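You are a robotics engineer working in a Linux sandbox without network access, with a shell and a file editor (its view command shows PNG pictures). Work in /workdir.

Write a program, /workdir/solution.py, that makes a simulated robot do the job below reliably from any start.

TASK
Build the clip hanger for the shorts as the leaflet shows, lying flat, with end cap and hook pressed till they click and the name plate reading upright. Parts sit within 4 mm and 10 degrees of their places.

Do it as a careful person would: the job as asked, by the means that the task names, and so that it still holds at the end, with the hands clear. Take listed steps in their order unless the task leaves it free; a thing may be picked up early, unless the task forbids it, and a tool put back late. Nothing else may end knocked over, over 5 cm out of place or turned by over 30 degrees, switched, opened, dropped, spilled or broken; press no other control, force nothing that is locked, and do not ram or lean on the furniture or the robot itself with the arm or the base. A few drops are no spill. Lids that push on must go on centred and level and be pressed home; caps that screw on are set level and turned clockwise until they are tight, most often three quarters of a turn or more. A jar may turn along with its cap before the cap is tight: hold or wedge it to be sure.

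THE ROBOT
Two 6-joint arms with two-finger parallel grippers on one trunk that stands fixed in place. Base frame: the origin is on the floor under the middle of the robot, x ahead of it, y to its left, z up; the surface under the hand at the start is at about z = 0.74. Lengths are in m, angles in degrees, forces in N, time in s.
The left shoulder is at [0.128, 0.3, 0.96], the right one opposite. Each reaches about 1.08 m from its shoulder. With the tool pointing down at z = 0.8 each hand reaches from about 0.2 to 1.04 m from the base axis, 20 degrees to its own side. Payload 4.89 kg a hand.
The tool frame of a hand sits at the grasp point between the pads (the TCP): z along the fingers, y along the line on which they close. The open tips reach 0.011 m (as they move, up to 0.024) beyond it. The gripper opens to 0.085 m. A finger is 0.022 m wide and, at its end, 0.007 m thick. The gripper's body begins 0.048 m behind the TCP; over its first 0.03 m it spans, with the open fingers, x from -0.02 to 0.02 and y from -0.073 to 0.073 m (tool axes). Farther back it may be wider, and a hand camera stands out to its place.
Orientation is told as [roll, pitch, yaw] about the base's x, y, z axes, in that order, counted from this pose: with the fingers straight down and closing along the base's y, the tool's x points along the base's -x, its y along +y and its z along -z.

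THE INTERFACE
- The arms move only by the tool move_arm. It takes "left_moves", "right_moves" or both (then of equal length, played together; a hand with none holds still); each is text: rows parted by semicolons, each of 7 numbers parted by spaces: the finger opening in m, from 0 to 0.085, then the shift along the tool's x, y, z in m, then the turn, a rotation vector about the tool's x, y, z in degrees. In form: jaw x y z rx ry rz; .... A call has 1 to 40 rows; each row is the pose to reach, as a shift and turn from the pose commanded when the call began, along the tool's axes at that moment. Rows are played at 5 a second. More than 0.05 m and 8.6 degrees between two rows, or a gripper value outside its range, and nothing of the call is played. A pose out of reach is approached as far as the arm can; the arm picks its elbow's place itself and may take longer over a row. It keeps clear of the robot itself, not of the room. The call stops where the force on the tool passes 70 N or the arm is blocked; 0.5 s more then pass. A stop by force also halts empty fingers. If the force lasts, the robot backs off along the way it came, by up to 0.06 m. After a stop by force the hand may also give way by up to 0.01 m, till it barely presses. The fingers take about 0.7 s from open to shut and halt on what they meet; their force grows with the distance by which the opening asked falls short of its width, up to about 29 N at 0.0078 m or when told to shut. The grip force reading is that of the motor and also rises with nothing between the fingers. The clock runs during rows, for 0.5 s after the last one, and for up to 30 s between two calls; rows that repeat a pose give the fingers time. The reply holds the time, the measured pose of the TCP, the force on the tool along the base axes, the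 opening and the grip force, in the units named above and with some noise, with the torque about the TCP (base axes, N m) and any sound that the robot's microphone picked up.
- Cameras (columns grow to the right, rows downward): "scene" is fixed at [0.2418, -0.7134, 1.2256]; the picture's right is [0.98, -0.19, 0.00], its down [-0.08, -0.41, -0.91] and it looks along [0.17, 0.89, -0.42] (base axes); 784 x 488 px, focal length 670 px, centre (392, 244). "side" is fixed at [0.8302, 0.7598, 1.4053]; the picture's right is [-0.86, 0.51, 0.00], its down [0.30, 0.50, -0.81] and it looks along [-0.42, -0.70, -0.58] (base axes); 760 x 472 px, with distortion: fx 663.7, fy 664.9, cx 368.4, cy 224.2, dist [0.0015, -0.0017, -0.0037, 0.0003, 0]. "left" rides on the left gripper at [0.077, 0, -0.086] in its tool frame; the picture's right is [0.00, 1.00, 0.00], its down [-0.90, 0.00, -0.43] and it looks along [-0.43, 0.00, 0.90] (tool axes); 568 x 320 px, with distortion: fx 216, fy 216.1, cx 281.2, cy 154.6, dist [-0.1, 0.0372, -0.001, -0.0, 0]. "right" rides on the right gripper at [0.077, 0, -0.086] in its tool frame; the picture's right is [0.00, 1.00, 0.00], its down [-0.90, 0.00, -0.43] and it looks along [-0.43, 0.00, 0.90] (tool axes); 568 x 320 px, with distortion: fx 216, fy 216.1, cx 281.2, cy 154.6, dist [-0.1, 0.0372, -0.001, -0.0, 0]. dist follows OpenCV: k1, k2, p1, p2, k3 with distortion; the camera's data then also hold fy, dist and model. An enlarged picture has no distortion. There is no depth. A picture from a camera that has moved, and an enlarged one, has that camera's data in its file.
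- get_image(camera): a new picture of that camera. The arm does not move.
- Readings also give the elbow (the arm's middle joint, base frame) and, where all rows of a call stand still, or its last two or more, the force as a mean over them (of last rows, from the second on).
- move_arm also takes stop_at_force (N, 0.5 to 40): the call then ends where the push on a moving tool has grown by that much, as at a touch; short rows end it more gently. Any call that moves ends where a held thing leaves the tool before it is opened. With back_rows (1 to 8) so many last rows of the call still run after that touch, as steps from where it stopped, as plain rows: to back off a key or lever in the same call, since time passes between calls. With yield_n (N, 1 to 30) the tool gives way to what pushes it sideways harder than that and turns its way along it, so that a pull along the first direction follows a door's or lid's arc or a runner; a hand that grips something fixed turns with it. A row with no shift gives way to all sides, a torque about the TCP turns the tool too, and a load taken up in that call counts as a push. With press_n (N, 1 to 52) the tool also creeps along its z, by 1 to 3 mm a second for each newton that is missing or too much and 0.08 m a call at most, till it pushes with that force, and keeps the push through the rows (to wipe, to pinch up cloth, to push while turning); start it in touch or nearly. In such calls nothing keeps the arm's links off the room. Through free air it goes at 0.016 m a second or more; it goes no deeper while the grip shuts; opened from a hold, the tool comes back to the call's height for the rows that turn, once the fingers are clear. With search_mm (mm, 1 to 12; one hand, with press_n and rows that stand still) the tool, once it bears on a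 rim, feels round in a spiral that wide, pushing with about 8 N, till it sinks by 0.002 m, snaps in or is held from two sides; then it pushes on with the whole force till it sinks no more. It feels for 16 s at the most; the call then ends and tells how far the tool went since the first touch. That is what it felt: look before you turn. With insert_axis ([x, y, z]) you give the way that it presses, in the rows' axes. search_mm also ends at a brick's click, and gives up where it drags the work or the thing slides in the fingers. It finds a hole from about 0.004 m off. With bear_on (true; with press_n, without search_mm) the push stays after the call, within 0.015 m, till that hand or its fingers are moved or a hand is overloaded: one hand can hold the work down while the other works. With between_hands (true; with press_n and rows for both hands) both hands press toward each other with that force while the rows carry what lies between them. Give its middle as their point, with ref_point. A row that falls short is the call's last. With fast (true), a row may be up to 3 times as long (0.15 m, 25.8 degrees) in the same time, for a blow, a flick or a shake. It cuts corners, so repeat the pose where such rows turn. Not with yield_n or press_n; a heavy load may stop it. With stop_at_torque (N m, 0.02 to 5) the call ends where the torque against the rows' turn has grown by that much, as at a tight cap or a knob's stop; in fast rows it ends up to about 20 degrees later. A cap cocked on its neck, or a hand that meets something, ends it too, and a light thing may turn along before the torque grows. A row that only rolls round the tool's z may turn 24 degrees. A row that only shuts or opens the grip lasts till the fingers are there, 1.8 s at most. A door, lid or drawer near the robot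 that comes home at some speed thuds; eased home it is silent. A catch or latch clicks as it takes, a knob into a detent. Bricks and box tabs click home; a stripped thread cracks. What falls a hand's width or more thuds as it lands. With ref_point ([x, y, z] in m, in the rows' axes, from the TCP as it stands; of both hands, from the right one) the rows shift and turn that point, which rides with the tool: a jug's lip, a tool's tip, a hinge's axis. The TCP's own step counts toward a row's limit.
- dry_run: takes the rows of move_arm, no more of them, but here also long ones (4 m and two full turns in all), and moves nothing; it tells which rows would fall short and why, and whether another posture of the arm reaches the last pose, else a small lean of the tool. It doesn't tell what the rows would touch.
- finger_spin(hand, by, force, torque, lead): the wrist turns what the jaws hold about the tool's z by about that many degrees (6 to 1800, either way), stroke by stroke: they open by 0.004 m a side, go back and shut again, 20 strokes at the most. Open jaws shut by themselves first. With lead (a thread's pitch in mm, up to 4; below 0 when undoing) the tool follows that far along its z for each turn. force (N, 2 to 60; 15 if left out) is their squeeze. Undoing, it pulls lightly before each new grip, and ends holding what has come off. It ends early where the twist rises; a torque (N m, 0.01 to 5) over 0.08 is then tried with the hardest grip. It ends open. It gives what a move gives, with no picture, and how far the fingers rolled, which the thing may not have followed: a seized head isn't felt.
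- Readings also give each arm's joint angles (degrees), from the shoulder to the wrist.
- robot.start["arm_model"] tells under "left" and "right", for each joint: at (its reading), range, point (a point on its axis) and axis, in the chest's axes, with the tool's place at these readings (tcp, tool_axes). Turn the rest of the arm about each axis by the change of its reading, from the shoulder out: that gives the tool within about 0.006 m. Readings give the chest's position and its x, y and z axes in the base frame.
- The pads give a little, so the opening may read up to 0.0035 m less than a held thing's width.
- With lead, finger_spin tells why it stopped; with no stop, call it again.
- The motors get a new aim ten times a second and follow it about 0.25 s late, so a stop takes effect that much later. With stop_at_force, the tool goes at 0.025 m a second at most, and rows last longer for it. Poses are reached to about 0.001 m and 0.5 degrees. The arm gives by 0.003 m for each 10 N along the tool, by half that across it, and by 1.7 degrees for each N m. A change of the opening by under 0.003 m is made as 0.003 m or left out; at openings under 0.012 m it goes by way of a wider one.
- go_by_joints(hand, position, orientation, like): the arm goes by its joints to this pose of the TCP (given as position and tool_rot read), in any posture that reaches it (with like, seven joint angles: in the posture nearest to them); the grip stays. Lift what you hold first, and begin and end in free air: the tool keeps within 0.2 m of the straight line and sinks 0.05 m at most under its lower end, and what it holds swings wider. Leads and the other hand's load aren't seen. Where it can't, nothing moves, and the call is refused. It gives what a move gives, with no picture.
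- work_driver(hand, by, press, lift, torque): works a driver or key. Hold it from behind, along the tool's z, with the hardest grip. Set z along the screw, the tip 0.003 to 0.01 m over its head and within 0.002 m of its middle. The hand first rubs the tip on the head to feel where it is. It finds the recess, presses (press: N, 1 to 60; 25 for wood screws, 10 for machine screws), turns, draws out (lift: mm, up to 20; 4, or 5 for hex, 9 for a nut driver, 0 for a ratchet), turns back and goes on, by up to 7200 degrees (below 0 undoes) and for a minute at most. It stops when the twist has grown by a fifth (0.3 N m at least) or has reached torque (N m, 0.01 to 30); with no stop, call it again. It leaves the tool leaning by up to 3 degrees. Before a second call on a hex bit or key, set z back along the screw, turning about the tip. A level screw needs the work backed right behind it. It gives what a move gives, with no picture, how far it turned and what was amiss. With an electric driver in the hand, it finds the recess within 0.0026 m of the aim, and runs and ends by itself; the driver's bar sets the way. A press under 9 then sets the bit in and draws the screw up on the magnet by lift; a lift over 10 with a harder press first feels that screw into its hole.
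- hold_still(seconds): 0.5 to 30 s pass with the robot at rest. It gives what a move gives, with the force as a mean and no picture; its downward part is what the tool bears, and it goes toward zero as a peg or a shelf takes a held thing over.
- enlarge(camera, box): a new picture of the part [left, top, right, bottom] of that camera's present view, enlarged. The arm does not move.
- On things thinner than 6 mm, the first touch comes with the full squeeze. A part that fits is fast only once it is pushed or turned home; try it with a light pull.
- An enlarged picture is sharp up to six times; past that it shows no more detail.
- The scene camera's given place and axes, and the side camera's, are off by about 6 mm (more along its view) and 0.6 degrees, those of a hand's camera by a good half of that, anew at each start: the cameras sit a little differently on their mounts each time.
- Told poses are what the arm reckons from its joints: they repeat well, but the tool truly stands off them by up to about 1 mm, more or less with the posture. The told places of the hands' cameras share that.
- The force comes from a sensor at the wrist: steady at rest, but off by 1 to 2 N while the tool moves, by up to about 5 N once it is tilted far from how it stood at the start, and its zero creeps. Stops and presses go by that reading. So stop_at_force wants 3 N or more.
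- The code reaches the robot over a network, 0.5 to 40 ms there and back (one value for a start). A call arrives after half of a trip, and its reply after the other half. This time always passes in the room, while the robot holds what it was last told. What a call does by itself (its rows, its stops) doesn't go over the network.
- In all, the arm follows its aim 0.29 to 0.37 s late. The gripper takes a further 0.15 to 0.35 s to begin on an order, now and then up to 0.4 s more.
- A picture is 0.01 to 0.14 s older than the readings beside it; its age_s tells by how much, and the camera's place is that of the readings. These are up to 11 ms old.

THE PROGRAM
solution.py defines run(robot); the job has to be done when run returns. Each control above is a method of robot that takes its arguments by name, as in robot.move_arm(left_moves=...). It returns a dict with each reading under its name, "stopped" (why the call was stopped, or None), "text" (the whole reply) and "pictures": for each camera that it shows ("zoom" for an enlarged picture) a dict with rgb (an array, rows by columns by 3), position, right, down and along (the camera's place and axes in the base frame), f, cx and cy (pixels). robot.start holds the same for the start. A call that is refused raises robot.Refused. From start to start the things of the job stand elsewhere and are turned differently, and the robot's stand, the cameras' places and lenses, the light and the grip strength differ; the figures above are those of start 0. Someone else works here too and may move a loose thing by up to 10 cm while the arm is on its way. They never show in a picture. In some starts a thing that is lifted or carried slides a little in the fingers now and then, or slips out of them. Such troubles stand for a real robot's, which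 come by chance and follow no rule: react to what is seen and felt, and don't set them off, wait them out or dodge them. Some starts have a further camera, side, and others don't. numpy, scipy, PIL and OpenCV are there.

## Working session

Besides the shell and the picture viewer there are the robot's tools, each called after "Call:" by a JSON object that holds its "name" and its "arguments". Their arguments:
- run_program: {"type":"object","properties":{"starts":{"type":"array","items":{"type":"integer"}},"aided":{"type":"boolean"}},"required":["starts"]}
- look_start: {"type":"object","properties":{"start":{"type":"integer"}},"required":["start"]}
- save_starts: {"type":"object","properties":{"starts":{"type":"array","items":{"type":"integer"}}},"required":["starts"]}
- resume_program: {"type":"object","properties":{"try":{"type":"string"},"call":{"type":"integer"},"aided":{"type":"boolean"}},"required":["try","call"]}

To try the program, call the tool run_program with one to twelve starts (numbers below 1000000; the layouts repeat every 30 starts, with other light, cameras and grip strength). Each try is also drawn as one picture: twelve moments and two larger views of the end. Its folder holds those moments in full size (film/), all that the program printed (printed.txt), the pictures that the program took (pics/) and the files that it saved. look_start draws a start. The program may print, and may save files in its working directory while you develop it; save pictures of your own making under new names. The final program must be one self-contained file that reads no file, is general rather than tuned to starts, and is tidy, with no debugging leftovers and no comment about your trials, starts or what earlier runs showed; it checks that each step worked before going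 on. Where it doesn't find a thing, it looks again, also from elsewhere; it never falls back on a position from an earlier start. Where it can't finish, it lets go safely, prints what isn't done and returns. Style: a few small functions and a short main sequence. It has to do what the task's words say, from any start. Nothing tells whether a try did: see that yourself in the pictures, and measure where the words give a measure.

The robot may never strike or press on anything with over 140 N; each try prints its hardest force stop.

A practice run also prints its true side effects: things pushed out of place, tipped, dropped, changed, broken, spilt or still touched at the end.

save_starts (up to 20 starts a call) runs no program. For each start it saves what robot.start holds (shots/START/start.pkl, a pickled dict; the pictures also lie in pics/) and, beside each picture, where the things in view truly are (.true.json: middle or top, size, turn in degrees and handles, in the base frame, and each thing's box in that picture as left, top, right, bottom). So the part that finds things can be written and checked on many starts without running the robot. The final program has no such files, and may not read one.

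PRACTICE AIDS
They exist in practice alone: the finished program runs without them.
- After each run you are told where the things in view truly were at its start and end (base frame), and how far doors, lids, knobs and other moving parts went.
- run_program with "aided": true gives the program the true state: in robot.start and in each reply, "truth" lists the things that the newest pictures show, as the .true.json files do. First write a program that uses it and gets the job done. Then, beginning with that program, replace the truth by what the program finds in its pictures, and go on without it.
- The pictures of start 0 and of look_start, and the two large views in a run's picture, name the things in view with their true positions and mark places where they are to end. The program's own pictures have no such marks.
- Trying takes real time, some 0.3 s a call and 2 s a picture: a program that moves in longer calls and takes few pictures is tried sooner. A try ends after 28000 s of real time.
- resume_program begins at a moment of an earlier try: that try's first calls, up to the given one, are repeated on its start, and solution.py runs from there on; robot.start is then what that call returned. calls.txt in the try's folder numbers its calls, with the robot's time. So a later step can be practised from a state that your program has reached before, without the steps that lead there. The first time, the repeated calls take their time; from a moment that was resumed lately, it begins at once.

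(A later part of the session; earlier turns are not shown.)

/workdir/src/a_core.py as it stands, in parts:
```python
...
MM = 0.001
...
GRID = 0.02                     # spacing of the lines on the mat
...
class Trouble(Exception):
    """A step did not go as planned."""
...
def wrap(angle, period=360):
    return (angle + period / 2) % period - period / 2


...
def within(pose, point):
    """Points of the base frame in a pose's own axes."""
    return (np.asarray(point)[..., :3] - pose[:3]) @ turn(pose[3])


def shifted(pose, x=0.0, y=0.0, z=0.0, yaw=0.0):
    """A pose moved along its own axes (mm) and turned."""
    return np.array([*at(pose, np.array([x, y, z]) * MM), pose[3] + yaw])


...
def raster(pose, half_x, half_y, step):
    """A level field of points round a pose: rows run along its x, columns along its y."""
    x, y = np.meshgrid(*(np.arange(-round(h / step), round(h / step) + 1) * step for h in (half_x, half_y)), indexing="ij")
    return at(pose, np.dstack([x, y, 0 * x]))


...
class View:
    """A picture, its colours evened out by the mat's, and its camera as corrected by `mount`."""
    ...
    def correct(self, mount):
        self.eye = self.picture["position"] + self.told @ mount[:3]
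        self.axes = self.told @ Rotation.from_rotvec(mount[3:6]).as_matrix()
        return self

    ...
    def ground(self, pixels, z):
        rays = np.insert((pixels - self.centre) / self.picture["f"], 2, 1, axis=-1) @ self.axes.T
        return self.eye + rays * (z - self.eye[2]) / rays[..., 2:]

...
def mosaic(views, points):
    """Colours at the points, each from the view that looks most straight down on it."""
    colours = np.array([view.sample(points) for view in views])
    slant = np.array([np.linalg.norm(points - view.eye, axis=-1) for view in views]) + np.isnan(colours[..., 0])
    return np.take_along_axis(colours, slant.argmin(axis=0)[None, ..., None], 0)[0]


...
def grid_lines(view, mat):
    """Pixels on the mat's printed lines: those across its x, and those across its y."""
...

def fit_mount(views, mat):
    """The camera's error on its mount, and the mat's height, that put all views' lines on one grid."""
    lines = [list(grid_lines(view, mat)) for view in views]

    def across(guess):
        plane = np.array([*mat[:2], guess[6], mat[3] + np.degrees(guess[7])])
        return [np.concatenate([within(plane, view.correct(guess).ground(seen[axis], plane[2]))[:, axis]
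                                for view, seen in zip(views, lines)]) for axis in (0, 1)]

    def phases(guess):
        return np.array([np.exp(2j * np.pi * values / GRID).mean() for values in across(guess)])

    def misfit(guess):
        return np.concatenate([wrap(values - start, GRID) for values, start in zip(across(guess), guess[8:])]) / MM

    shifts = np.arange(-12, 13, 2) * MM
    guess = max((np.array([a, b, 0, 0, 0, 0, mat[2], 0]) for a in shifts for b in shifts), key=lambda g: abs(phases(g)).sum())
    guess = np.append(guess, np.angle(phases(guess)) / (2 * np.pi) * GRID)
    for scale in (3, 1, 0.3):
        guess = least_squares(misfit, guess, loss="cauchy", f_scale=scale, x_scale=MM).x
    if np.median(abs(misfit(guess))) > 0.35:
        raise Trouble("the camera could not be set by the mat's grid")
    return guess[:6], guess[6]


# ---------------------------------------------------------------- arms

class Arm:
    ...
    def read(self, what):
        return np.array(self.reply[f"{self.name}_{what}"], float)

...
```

Call:
{"name": "run_program", "arguments": {"starts": [0,1,2,3,4,5,7,9,10,11,12,14], "aided": true}}

```text
start 0: the program ran to its end; ended at 91 s after 60 calls; force stops 0; side effects: none; picture: runs/008_start0/film.png
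truly, at the start (base frame, m): waistband clip middle [0.373, 0.288, 0.754], turned -163.0 degrees; waistband clip middle [0.226, -0.075, 0.754], turned 176.0 degrees; non-slip sleeve middle [0.317, 0.11, 0.754], turned 178.0 degrees; hanger rod middle [0.262, 0.06, 0.759], turned -180.0 degrees; size cube middle [0.41, -0.16, 0.754], turned -90.0 degrees; name plate middle [0.577, -0.215, 0.752], turned 149.0 degrees; rod end cap middle [0.322, 0.33, 0.753], turned 90.0 degrees; swivel hook middle [0.534, 0.32, 0.756], turned -90.0 degrees; wooden hanger frame middle [0.44, 0.08, 0.754], turned -90.0 degrees; clip hanger leaflet middle [0.771, 0.079, 0.873], turned -87.0 degrees; green project board middle [0.432, 0.08, 0.75], turned -90.0 degrees
truly, at the end (base frame, m): waistband clip middle [0.373, 0.288, 0.754], turned -163.0 degrees; waistband clip middle [0.226, -0.075, 0.754], turned 176.0 degrees; non-slip sleeve middle [0.317, 0.11, 0.754], turned 178.0 degrees; hanger rod middle [0.262, 0.06, 0.759], turned -180.0 degrees; size cube middle [0.41, -0.16, 0.754], turned -90.0 degrees; name plate middle [0.577, -0.215, 0.752], turned 149.0 degrees; rod end cap middle [0.322, 0.33, 0.753], turned 90.0 degrees; swivel hook middle [0.534, 0.32, 0.756], turned -90.0 degrees; wooden hanger frame middle [0.44, 0.08, 0.754], turned -90.0 degrees; green project board middle [0.432, 0.08, 0.75], turned -90.0 degrees; clip hanger leaflet middle [0.771, 0.079, 0.873], turned -87.0 degrees
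mat [0.424 0.078 0.746 0.   ]
right [  29.26   41.39   20.28   -5.7  -475.97  988.97] 0.7471793585714114 3.79622483253479
left [  -8.81  -27.52   48.05   -4.93   73.3  -168.86] 0.6950235119048372 4.983917474746704

start 1: the program ran to its end; ended at 91 s after 60 calls; force stops 0; side effects: none; picture: runs/008_start1/film.png
truly, at the start (base frame, m): waistband clip middle [0.433, 0.311, 0.754], turned -167.0 degrees; waistband clip middle [0.389, -0.377, 0.752], turned -42.0 degrees; non-slip sleeve middle [0.367, 0.01, 0.754], turned 176.0 degrees; hanger rod middle [0.312, -0.039, 0.759], turned -180.0 degrees; size cube middle [0.46, -0.26, 0.754], turned -90.0 degrees; name plate middle [0.539, -0.333, 0.752], turned 133.0 degrees; rod end cap middle [0.372, 0.23, 0.753], turned 90.0 degrees; swivel hook middle [0.584, 0.22, 0.756], turned -90.0 degrees; wooden hanger frame middle [0.49, -0.02, 0.754], turned -90.0 degrees; green project board middle [0.482, -0.02, 0.75], turned -90.0 degrees; clip hanger leaflet middle [0.815, 0.003, 0.873], turned -89.0 degrees
truly, at the end (base frame, m): waistband clip middle [0.433, 0.311, 0.754], turned -167.0 degrees; waistband clip middle [0.389, -0.377, 0.752], turned -42.0 degrees; non-slip sleeve middle [0.367, 0.01, 0.754], turned 176.0 degrees; hanger rod middle [0.312, -0.039, 0.759], turned -180.0 degrees; size cube middle [0.46, -0.26, 0.754], turned -90.0 degrees; name plate middle [0.539, -0.333, 0.752], turned 133.0 degrees; rod end cap middle [0.372, 0.23, 0.753], turned 90.0 degrees; swivel hook middle [0.584, 0.22, 0.756], turned -90.0 degrees; wooden hanger frame middle [0.49, -0.02, 0.754], turned -90.0 degrees; clip hanger leaflet middle [0.815, 0.003, 0.873], turned -89.0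 degrees; green project board middle [0.482, -0.02, 0.75], turned -90.0 degrees
mat [ 0.488 -0.026  0.746  0.   ]
right [    7.95   708.21 -1449.51     6.15  -173.57   376.12] 2.3574332194535104 2.221968412399292
left [  9.76   5.11   3.09  -0.97 -86.83 182.05] 0.747262685891988 9.43427062034607

start 2: the program ran to its end; ended at 92 s after 60 calls; force stops 0; side effects: none; picture: runs/008_start2/film.png
truly, at the start (base frame, m): waistband clip middle [0.305, 0.305, 0.754], turned -8.0 degrees; waistband clip middle [0.659, -0.159, 0.754], turned -40.0 degrees; non-slip sleeve middle [0.367, 0.06, 0.754], turned 176.0 degrees; hanger rod middle [0.312, 0.01, 0.759], turned -180.0 degrees; size cube middle [0.46, -0.21, 0.754], turned -90.0 degrees; name plate middle [0.476, -0.159, 0.752], turned 9.0 degrees; rod end cap middle [0.372, 0.28, 0.753], turned 90.0 degrees; swivel hook middle [0.584, 0.27, 0.756], turned -90.0 degrees; wooden hanger frame middle [0.49, 0.03, 0.754], turned -90.0 degrees; green project board middle [0.482, 0.03, 0.75], turned -90.0 degrees; clip hanger leaflet middle [0.812, 0.032, 0.873], turned -90.0 degrees
truly, at the end (base frame, m): waistband clip middle [0.305, 0.305, 0.754], turned -8.0 degrees; waistband clip middle [0.659, -0.159, 0.754], turned -40.0 degrees; non-slip sleeve middle [0.406, 0.113, 0.754], turned 0.0 degrees; hanger rod middle [0.312, 0.011, 0.759], turned -180.0 degrees; size cube middle [0.46, -0.21, 0.754], turned -90.0 degrees; name plate middle [0.476, -0.159, 0.752], turned 9.0 degrees; rod end cap middle [0.372, 0.28, 0.753], turned 90.0 degrees; swivel hook middle [0.584, 0.27, 0.756], turned -90.0 degrees; wooden hanger frame middle [0.49, 0.03, 0.754], turned -90.0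 degrees; clip hanger leaflet middle [0.812, 0.032, 0.873], turned -90.0 degrees; green project board middle [0.482, 0.03, 0.75], turned -90.0 degrees
mat [0.488 0.02  0.746 0.   ]
right [  38.92   28.9    18.47   -7.1  -528.78 1151.92] 0.7444413132836192 15.575904369354248
left [  -1.38 -303.29  630.35   -3.11   69.95 -155.59] 0.050177689967945686 4.184311389923096

start 3: the program ran to its end; ended at 94 s after 60 calls; force stops 0; side effects: none; picture: runs/008_start3/film.png
truly, at the start (base frame, m): waistband clip middle [0.65, 0.167, 0.754], turned -15.0 degrees; waistband clip middle [0.513, -0.199, 0.754], turned -33.0 degrees; non-slip sleeve middle [0.367, 0.06, 0.754], turned -176.0 degrees; hanger rod middle [0.312, 0.01, 0.759], turned -180.0 degrees; size cube middle [0.46, -0.21, 0.754], turned -90.0 degrees; name plate middle [0.507, -0.305, 0.752], turned 16.0 degrees; rod end cap middle [0.372, 0.28, 0.753], turned 90.0 degrees; swivel hook middle [0.584, 0.27, 0.756], turned -90.0 degrees; clip hanger leaflet middle [0.825, 0.029, 0.873], turned -94.0 degrees; wooden hanger frame middle [0.49, 0.03, 0.754], turned -90.0 degrees; green project board middle [0.482, 0.03, 0.75], turned -90.0 degrees
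truly, at the end (base frame, m): waistband clip middle [0.65, 0.167, 0.754], turned -15.0 degrees; waistband clip middle [0.513, -0.199, 0.754], turned -33.0 degrees; non-slip sleeve middle [0.367, 0.06, 0.754], turned -176.0 degrees; hanger rod middle [0.312, 0.01, 0.759], turned -180.0 degrees; size cube middle [0.46, -0.21, 0.754], turned -90.0 degrees; name plate middle [0.507, -0.305, 0.752], turned 16.0 degrees; rod end cap middle [0.372, 0.28, 0.753], turned 90.0 degrees; swivel hook middle [0.584, 0.27, 0.756], turned -90.0 degrees; wooden hanger frame middle [0.49, 0.03, 0.754], turned -90.0 degrees; green project board middle [0.482, 0.03, 0.75], turned -90.0 degrees; clip hanger leaflet middle [0.825, 0.029, 0.873], turned -94.0 degrees
mat [0.488 0.032 0.746 0.   ]
right [  26.68   32.51   16.25    2.83 -420.11  886.92] 0.7466989401008881 13.723567485809326
left [  -7.94   -8.79    8.23   -3.11   82.69 -183.36] 0.7405144625077071 5.226710557937622

start 4: the program ran to its end; ended at 97 s after 60 calls; force stops 0; side effects: none; picture: runs/008_start4/film.png
truly, at the start (base frame, m): waistband clip middle [0.643, 0.261, 0.754], turned 151.0 degrees; waistband clip middle [0.733, -0.199, 0.754], turned -50.0 degrees; non-slip sleeve middle [0.467, -0.04, 0.754], turned 171.0 degrees; hanger rod middle [0.412, -0.09, 0.759], turned -180.0 degrees; size cube middle [0.56, -0.31, 0.754], turned -90.0 degrees; name plate middle [0.693, -0.342, 0.752], turned -120.0 degrees; rod end cap middle [0.472, 0.18, 0.753], turned 90.0 degrees; swivel hook middle [0.684, 0.17, 0.756], turned -90.0 degrees; wooden hanger frame middle [0.59, -0.07, 0.754], turned -90.0 degrees; green project board middle [0.582, -0.07, 0.75], turned -90.0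 degrees
truly, at the end (base frame, m): waistband clip middle [0.643, 0.261, 0.754], turned 151.0 degrees; waistband clip middle [0.733, -0.199, 0.754], turned -50.0 degrees; non-slip sleeve middle [0.467, -0.04, 0.754], turned 171.0 degrees; hanger rod middle [0.412, -0.09, 0.759], turned -180.0 degrees; size cube middle [0.56, -0.31, 0.754], turned -90.0 degrees; name plate middle [0.693, -0.342, 0.752], turned -120.0 degrees; rod end cap middle [0.472, 0.18, 0.753], turned 90.0 degrees; swivel hook middle [0.684, 0.17, 0.756], turned -90.0 degrees; wooden hanger frame middle [0.59, -0.07, 0.754], turned -90.0 degrees; green project board middle [0.582, -0.07, 0.75], turned -90.0 degrees; clip hanger leaflet middle [0.918, -0.065, 0.873], turned -94.0 degrees
mat [ 0.588 -0.072  0.746  0.   ]
right [  31.23   38.21   17.15    9.71 -494.45 1058.62] 0.744271037168818 15.057629823684692
left [ -52.41   -5.7     5.25   -6.99  329.91 -694.46] 0.7454667788706406 2.859797477722168

start 5: the program ran to its end; ended at 102 s after 60 calls; force stops 0; side effects: none; picture: runs/008_start5/film.png
truly, at the start (base frame, m): waistband clip middle [0.599, 0.293, 0.754], turned 57.0 degrees; waistband clip middle [0.524, -0.229, 0.754], turned -53.0 degrees; non-slip sleeve middle [0.317, 0.01, 0.754], turned 172.0 degrees; hanger rod middle [0.262, -0.04, 0.759], turned -180.0 degrees; size cube middle [0.41, -0.26, 0.754], turned -90.0 degrees; name plate middle [0.602, -0.178, 0.752], turned -139.0 degrees; rod end cap middle [0.322, 0.23, 0.753], turned 90.0 degrees; swivel hook middle [0.534, 0.22, 0.756], turned -90.0 degrees; wooden hanger frame middle [0.44, -0.02, 0.754], turned -90.0 degrees; clip hanger leaflet middle [0.766, -0.021, 0.873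], turned -91.0 degrees; green project board middle [0.432, -0.02, 0.75], turned -90.0 degrees
truly, at the end (base frame, m): waistband clip middle [0.599, 0.293, 0.754], turned 57.0 degrees; waistband clip middle [0.524, -0.229, 0.754], turned -53.0 degrees; non-slip sleeve middle [0.317, 0.01, 0.754], turned 172.0 degrees; hanger rod middle [0.262, -0.04, 0.759], turned -180.0 degrees; size cube middle [0.41, -0.26, 0.754], turned -90.0 degrees; name plate middle [0.602, -0.178, 0.752], turned -139.0 degrees; rod end cap middle [0.322, 0.23, 0.753], turned 90.0 degrees; swivel hook middle [0.534, 0.22, 0.756], turned -90.0 degrees; wooden hanger frame middle [0.44, -0.02, 0.754], turned -90.0 degrees; green project board middle [0.432, -0.02, 0.75], turned -90.0 degrees; clip hanger leaflet middle [0.766, -0.021, 0.873], turned -91.0 degrees
mat [ 0.44  -0.02   0.746  0.   ]
right [ -51.78   -4.24    3.47    9.19  307.37 -633.49] 0.7458313708272143 13.848758220672607
left [  30.44   31.44   15.23   -7.01 -448.67  929.75] 0.7500832202463585 1.554565191268921

start 7: the program ran to its end; ended at 96 s after 60 calls; force stops 0; side effects: none; picture: runs/008_start7/film.png
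truly, at the start (base frame, m): waistband clip middle [0.54, 0.152, 0.754], turned 136.0 degrees; waistband clip middle [0.269, -0.271, 0.754], turned -5.0 degrees; non-slip sleeve middle [0.317, 0.06, 0.754], turned -177.0 degrees; hanger rod middle [0.262, 0.01, 0.759], turned -180.0 degrees; size cube middle [0.41, -0.21, 0.754], turned -90.0 degrees; name plate middle [0.352, -0.168, 0.752], turned 95.0 degrees; rod end cap middle [0.322, 0.28, 0.753], turned 90.0 degrees; swivel hook middle [0.534, 0.27, 0.756], turned -90.0 degrees; wooden hanger frame middle [0.44, 0.03, 0.754], turned -90.0 degrees; clip hanger leaflet middle [0.767, 0.038, 0.873], turned -90.0 degrees; green project board middle [0.432, 0.03, 0.75], turned -90.0 degrees
truly, at the end (base frame, m): waistband clip middle [0.54, 0.152, 0.754], turned 136.0 degrees; waistband clip middle [0.269, -0.271, 0.754], turned -5.0 degrees; non-slip sleeve middle [0.317, 0.06, 0.754], turned -177.0 degrees; hanger rod middle [0.262, 0.01, 0.759], turned -180.0 degrees; size cube middle [0.41, -0.21, 0.754], turned -90.0 degrees; name plate middle [0.352, -0.168, 0.752], turned 95.0 degrees; rod end cap middle [0.322, 0.28, 0.753], turned 90.0 degrees; swivel hook middle [0.534, 0.27, 0.756], turned -90.0 degrees; wooden hanger frame middle [0.44, 0.03, 0.754], turned -90.0 degrees; clip hanger leaflet middle [0.767, 0.038, 0.873], turned -90.0 degrees; green project board middle [0.432, 0.03, 0.75], turned -90.0 degrees
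mat [0.436 0.022 0.746 0.   ]
right [  -62.92    20.19    18.23    11.16   668.26 -1373.18] 0.7411999339754168 3.787609815597534
left [  22.48   11.65   15.54   -7.59 -264.57  550.18] 0.7364660961388513 3.1124696731567383

start 9: the program ran to its end; ended at 95 s after 60 calls; force stops 0; side effects: none; picture: runs/008_start9/film.png
truly, at the start (base frame, m): waistband clip middle [0.55, 0.283, 0.754], turned -57.0 degrees; waistband clip middle [0.547, -0.007, 0.754], turned -38.0 degrees; non-slip sleeve middle [0.317, 0.01, 0.754], turned 168.0 degrees; hanger rod middle [0.262, -0.04, 0.759], turned -180.0 degrees; size cube middle [0.41, -0.26, 0.754], turned -90.0 degrees; name plate middle [0.344, -0.24, 0.752], turned -121.0 degrees; rod end cap middle [0.322, 0.23, 0.753], turned 90.0 degrees; swivel hook middle [0.534, 0.22, 0.756], turned -90.0 degrees; clip hanger leaflet middle [0.761, -0.087, 0.873], turned -90.0 degrees; wooden hanger frame middle [0.44, -0.02, 0.754], turned -90.0 degrees; green project board middle [0.432, -0.02, 0.75], turned -90.0 degrees
truly, at the end (base frame, m): waistband clip middle [0.55, 0.283, 0.754], turned -57.0 degrees; waistband clip middle [0.547, -0.007, 0.754], turned -38.0 degrees; non-slip sleeve middle [0.317, 0.01, 0.754], turned 168.0 degrees; hanger rod middle [0.262, -0.04, 0.759], turned -180.0 degrees; size cube middle [0.41, -0.26, 0.754], turned -90.0 degrees; name plate middle [0.344, -0.24, 0.752], turned -121.0 degrees; rod end cap middle [0.322, 0.23, 0.753], turned 90.0 degrees; swivel hook middle [0.534, 0.22, 0.756], turned -90.0 degrees; wooden hanger frame middle [0.44, -0.02, 0.754], turned -90.0 degrees; green project board middle [0.432, -0.02, 0.75], turned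 -90.0 degrees; clip hanger leaflet middle [0.761, -0.087, 0.873], turned -90.0 degrees
mat [ 0.428 -0.022  0.746  0.   ]
right [  -20.72    82.65    35.19    -8.42 -1220.29  2562.18] 0.7449488665266266 14.747876167297363
left [  -41.2     80.6     38.59     8.63 -1353.02  2812.44] 0.7470438275108194 8.293710470199585

start 10: the program ran to its end; ended at 105 s after 61 calls; force stops 0; side effects: none; picture: runs/008_start10/film.png
truly, at the start (base frame, m): waistband clip middle [0.374, 0.336, 0.752], turned -35.0 degrees; waistband clip middle [0.469, -0.204, 0.754], turned -94.0 degrees; non-slip sleeve middle [0.367, 0.01, 0.754], turned 177.0 degrees; hanger rod middle [0.312, -0.04, 0.759], turned -180.0 degrees; size cube middle [0.46, -0.26, 0.754], turned -90.0 degrees; name plate middle [0.552, -0.232, 0.752], turned -123.0 degrees; rod end cap middle [0.372, 0.23, 0.753], turned 90.0 degrees; swivel hook middle [0.584, 0.22, 0.756], turned -90.0 degrees; wooden hanger frame middle [0.49, -0.02, 0.754], turned -90.0 degrees; green project board middle [0.482, -0.02, 0.75], turned -90.0 degrees; clip hanger leaflet middle [0.823, -0.036, 0.873], turned -89.0 degrees
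truly, at the end (base frame, m): waistband clip middle [0.374, 0.336, 0.752], turned -35.0 degrees; waistband clip middle [0.469, -0.204, 0.754], turned -94.0 degrees; non-slip sleeve middle [0.367, 0.01, 0.754], turned 177.0 degrees; hanger rod middle [0.312, -0.04, 0.759], turned -180.0 degrees; size cube middle [0.46, -0.26, 0.754], turned -90.0 degrees; name plate middle [0.552, -0.232, 0.752], turned -123.0 degrees; rod end cap middle [0.372, 0.23, 0.753], turned 90.0 degrees; swivel hook middle [0.584, 0.22, 0.756], turned -90.0 degrees; wooden hanger frame middle [0.49, -0.02, 0.754], turned -90.0 degrees; green project board middle [0.482, -0.02, 0.75], turned -90.0 degrees; clip hanger leaflet middle [0.823, -0.036, 0.873], turned -89.0 degrees
mat [ 0.484 -0.02   0.746  0.   ]
right [  -21.37    83.99    38.9     -4.52 -1225.08  2579.25] 0.7444290623709306 18.89657735824585
left [  1.22   1.2   -3.23   1.87  22.93 -47.22] 0.7536196087368532 6.322474956512451

start 11: the program ran to its end; ended at 89 s after 58 calls; force stops 0; side effects: none; picture: runs/008_start11/film.png
truly, at the start (base frame, m): waistband clip middle [0.382, 0.187, 0.754], turned 4.0 degrees; waistband clip middle [0.55, -0.209, 0.754], turned 134.0 degrees; non-slip sleeve middle [0.317, 0.01, 0.754], turned 179.0 degrees; hanger rod middle [0.262, -0.039, 0.759], turned -180.0 degrees; size cube middle [0.41, -0.26, 0.754], turned -90.0 degrees; name plate middle [0.36, -0.274, 0.752], turned 155.0 degrees; rod end cap middle [0.322, 0.23, 0.753], turned 90.0 degrees; swivel hook middle [0.534, 0.22, 0.756], turned -90.0 degrees; clip hanger leaflet middle [0.762, 0.039, 0.873], turned -92.0 degrees
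truly, at the end (base frame, m): waistband clip middle [0.382, 0.187, 0.754], turned 4.0 degrees; waistband clip middle [0.55, -0.209, 0.754], turned 134.0 degrees; non-slip sleeve middle [0.317, 0.01, 0.754], turned 179.0 degrees; hanger rod middle [0.262, -0.039, 0.759], turned -180.0 degrees; size cube middle [0.41, -0.26, 0.754], turned -90.0 degrees; name plate middle [0.36, -0.274, 0.752], turned 155.0 degrees; rod end cap middle [0.322, 0.23, 0.753], turned 90.0 degrees; swivel hook middle [0.534, 0.22, 0.756], turned -90.0 degrees; clip hanger leaflet middle [0.762, 0.039, 0.873], turned -92.0 degrees; wooden hanger frame middle [0.44, -0.02, 0.754], turned -90.0 degrees; green project board middle [0.432, -0.02, 0.75], turned -90.0 degrees
mat [ 0.432 -0.016  0.746  0.   ]
right [-3.57 -1.18 -2.61 -0.31  0.54 -1.93] 0.7459658385873241 3.3836660385131836
left [  13.49    1.45   12.05   -9.71 -104.89  208.16] 0.7420215315258873 6.079219818115234

start 12: the program ran to its end; ended at 108 s after 60 calls; force stops 0; side effects: none; picture: runs/008_start12/film.png
truly, at the start (base frame, m): waistband clip middle [0.532, 0.301, 0.754], turned -91.0 degrees; waistband clip middle [0.642, -0.346, 0.754], turned 26.0 degrees; non-slip sleeve middle [0.417, 0.01, 0.754], turned 178.0 degrees; hanger rod middle [0.362, -0.039, 0.759], turned -180.0 degrees; size cube middle [0.51, -0.26, 0.754], turned -90.0 degrees; name plate middle [0.421, -0.158, 0.752], turned 169.0 degrees; rod end cap middle [0.422, 0.23, 0.753], turned 90.0 degrees; swivel hook middle [0.634, 0.22, 0.756], turned -90.0 degrees; wooden hanger frame middle [0.54, -0.02, 0.754], turned -90.0 degrees; green project board middle [0.532, -0.02, 0.75], turned -90.0 degrees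; clip hanger leaflet middle [0.86, -0.086, 0.873], turned -88.0 degrees
truly, at the end (base frame, m): waistband clip middle [0.532, 0.301, 0.754], turned -91.0 degrees; waistband clip middle [0.688, -0.259, 0.754], turned 35.0 degrees; non-slip sleeve middle [0.417, 0.01, 0.754], turned 175.0 degrees; hanger rod middle [0.362, -0.039, 0.759], turned -180.0 degrees; size cube middle [0.51, -0.26, 0.754], turned -90.0 degrees; name plate middle [0.421, -0.158, 0.752], turned 169.0 degrees; rod end cap middle [0.422, 0.23, 0.753], turned 90.0 degrees; swivel hook middle [0.634, 0.22, 0.756], turned -90.0 degrees; wooden hanger frame middle [0.54, -0.02, 0.754], turned -90.0 degrees; green project board middle [0.532, -0.02, 0.75], turned -90.0 degrees; clip hanger leaflet middle [0.86, -0.086, 0.873], turned -88.0 degrees
mat [ 0.532 -0.016  0.746  0.   ]
right [ 5.29000e+00  1.03700e+01 -9.20000e-01  1.14922e+03 -3.86167e+03
  4.80491e+03] 0.7443271102354009 22.428030967712402
left [  24.     40.3     5.78   -2.37 -324.2   674.78] 0.7560077678064145 2.8138723373413086

start 14: the program ran to its end; ended at 103 s after 60 calls; force stops 0; side effects: none; picture: runs/008_start14/film.png
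truly, at the start (base frame, m): waistband clip middle [0.365, 0.301, 0.754], turned 176.0 degrees; waistband clip middle [0.488, -0.326, 0.754], turned 74.0 degrees; non-slip sleeve middle [0.417, 0.01, 0.754], turned 179.0 degrees; hanger rod middle [0.362, -0.04, 0.759], turned -180.0 degrees; size cube middle [0.51, -0.26, 0.754], turned -90.0 degrees; name plate middle [0.68, -0.282, 0.752], turned 99.0 degrees; rod end cap middle [0.422, 0.23, 0.753], turned 90.0 degrees; swivel hook middle [0.634, 0.22, 0.756], turned -90.0 degrees; wooden hanger frame middle [0.54, -0.02, 0.754], turned -90.0 degrees; green project board middle [0.532, -0.02, 0.75], turned -90.0 degrees; clip hanger leaflet middle [0.863, 0.01, 0.873], turned -92.0 degrees
truly, at the end (base frame, m): waistband clip middle [0.365, 0.301, 0.754], turned 176.0 degrees; waistband clip middle [0.488, -0.326, 0.754], turned 74.0 degrees; non-slip sleeve middle [0.417, 0.01, 0.754], turned 179.0 degrees; hanger rod middle [0.362, -0.04, 0.759], turned -180.0 degrees; size cube middle [0.51, -0.26, 0.754], turned -90.0 degrees; name plate middle [0.68, -0.282, 0.752], turned 99.0 degrees; rod end cap middle [0.422, 0.23, 0.753], turned 90.0 degrees; swivel hook middle [0.634, 0.22, 0.756], turned -90.0 degrees; clip hanger leaflet middle [0.863, 0.01, 0.873], turned -92.0 degrees; wooden hanger frame middle [0.54, -0.02, 0.754], turned -90.0 degrees; green project board middle [0.532, -0.02, 0.75], turned -90.0 degrees
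mat [ 0.524 -0.018  0.746  0.   ]
right [  26.14 -687.17 1512.14   -6.22 -380.46  796.46] -0.918390019304971 16.12540030479431
left [  1.7  -27.55  52.01  -3.32 -15.83  16.87] 0.6785006395988706 1.5724365711212158
```

```bash
cd /workdir; python3 - <<'EOF'
import re
s=open('src/a_core.py').read()
old=s[s.index('def fit_mount'):s.index('# ---------------------------------------------------------------- arms')]
new='''def fit_mount(views, mat):
    """The camera's error on its mount, and the mat's height, that put all views' lines on one grid."""
    lines = [list(grid_lines(view, mat)) for view in views]

    def across(guess):
        plane = mat + [0, 0, guess[6], np.degrees(guess[7])]
        return [np.concatenate([within(plane, view.correct(guess).ground(seen[axis], plane[2]))[:, axis]
                                for view, seen in zip(views, lines)]) for axis in (0, 1)]

    def phases(guess):
        return np.array([np.exp(2j * np.pi * values / GRID).mean() for values in across(guess)])

    def misfit(guess, scale):
        off = np.concatenate([wrap(values - start, GRID) for values, start in zip(across(guess), guess[8:])]) / MM
        return np.append(scale * np.arctan(off / scale), guess[:8] / 0.005)

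    shifts = np.arange(-12, 13, 2) * MM
    guess = max((np.array([a, b, 0, 0, 0, 0, 0, 0]) for a in shifts for b in shifts), key=lambda g: abs(phases(g)).sum())
    guess = np.append(guess, np.angle(phases(guess)) / (2 * np.pi) * GRID)
    for scale in (3, 1, 0.4):
        guess = least_squares(misfit, guess, args=(scale,), x_scale=MM).x
    if np.percentile(abs(misfit(guess, 10)), 80) > 0.6:
        raise Trouble("the camera could not be set by the mat's grid")
    return guess[:6], mat[2] + guess[6]


'''
s=s.replace(old,new); open('src/a_core.py','w').write(s)
EOF
cat > t1.py <<'EOF'
import pickle,glob,time
exec(open('src/a_core.py').read())
ims=[]
for s in [0, 1, 2, 3, 4, 5, 7, 9, 10, 11, 12, 14]:
    D=pickle.load(open(f'runs/008_start{s}/data.pkl','rb'))
    for n in ('right','left'):
        t0=time.time()
        try:
            m,z=fit_mount([View(p) for p in D['cal'+n]],D['mat']); print(s,n,np.round(m*1000,2),round(z,4),round(time.time()-t0,1))
            D['mount'+n]=m; D['z'+n]=z
        except Trouble as e: print(s,n,e)
    pickle.dump(D,open(f'runs/008_start{s}/data.pkl','wb'))
    im=mosaic([View(p,D['mountright']) for p in D['survey']],raster(shifted(D['mat'],z=8),0.24,0.42,0.0014))
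    ims.append(np.nan_to_num(im).clip(0,255).astype(np.uint8)[::-1,::-1])
cv2.imwrite('pics/m.png',np.vstack([np.hstack(ims[i:i+3]) for i in range(0,12,3)])[...,::-1])
EOF
python3 t1.py
```

```text
0 right [ 4.46  2.04  1.88 -4.72 -1.39 -1.1 ] 0.7468 1.3
0 left [-0.88 -1.9   1.34 -2.5  -3.97 -2.03] 0.748 1.1
1 right [-14.25   9.08   3.44   3.98   2.45   1.92] 0.7453 1.1
1 left [ 1.26  0.51  1.27 -0.98  0.08 -0.83] 0.7469 1.0
2 right [ -9.8  -13.12  -4.67   2.72   9.06   7.77] 0.7474 1.2
2 left [ 4.53 -1.11  1.45 -1.55 -0.92 -3.86] 0.7478 1.1
3 right [-0.23  1.43  1.44  3.4   0.74 -0.04] 0.7467 1.5
3 left the camera could not be set by the mat's grid
4 right [-1.9  -1.92 -2.28  7.56  2.08  1.62] 0.7448 1.0
4 left [ -8.86 -12.71  -2.45  -4.18  -2.08  -0.79] 0.7492 1.0
5 right [-12.01 -12.23  -3.15   5.66   2.01   6.43] 0.7484 1.0
5 left [-2.69 -1.42  1.58 -5.06 -0.32 -2.39] 0.748 1.0
7 right [-1.43 -0.52  1.31  0.86 10.71  4.67] 0.7474 1.2
7 left [ 0.05 -1.27 -0.96 -5.8   1.21 -2.87] 0.7457 1.1
9 right [-2.36  3.77 -0.94  0.52  5.62  3.96] 0.7435 1.5
9 left the camera could not be set by the mat's grid
10 right [-1.39 -0.71 -1.67  0.08  4.49 -1.08] 0.7448 1.5
10 left [ 3.67 -0.35  2.17  1.35  0.54  0.02] 0.7481 1.4
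11 right [-3.4  -1.51 -1.75 -0.28 -0.88  0.84] 0.7451 1.3
11 left [ 3.24 -0.48  3.07 -6.63 -2.93 -0.94] 0.749 1.1
12 right [ 5.74  9.9   0.87 -2.12  2.6   0.56] 0.7425 1.2
12 left [ 7.66 10.78  3.95 -1.82 -0.52 -1.67] 0.7449 1.1
14 right [-1.72  2.09 -1.13 -3.85  0.54  3.3 ] 0.7441 1.0
14 left [ 0.14 -0.6  -5.15 -2.32 -5.27 -1.28] 0.7416 1.0
```

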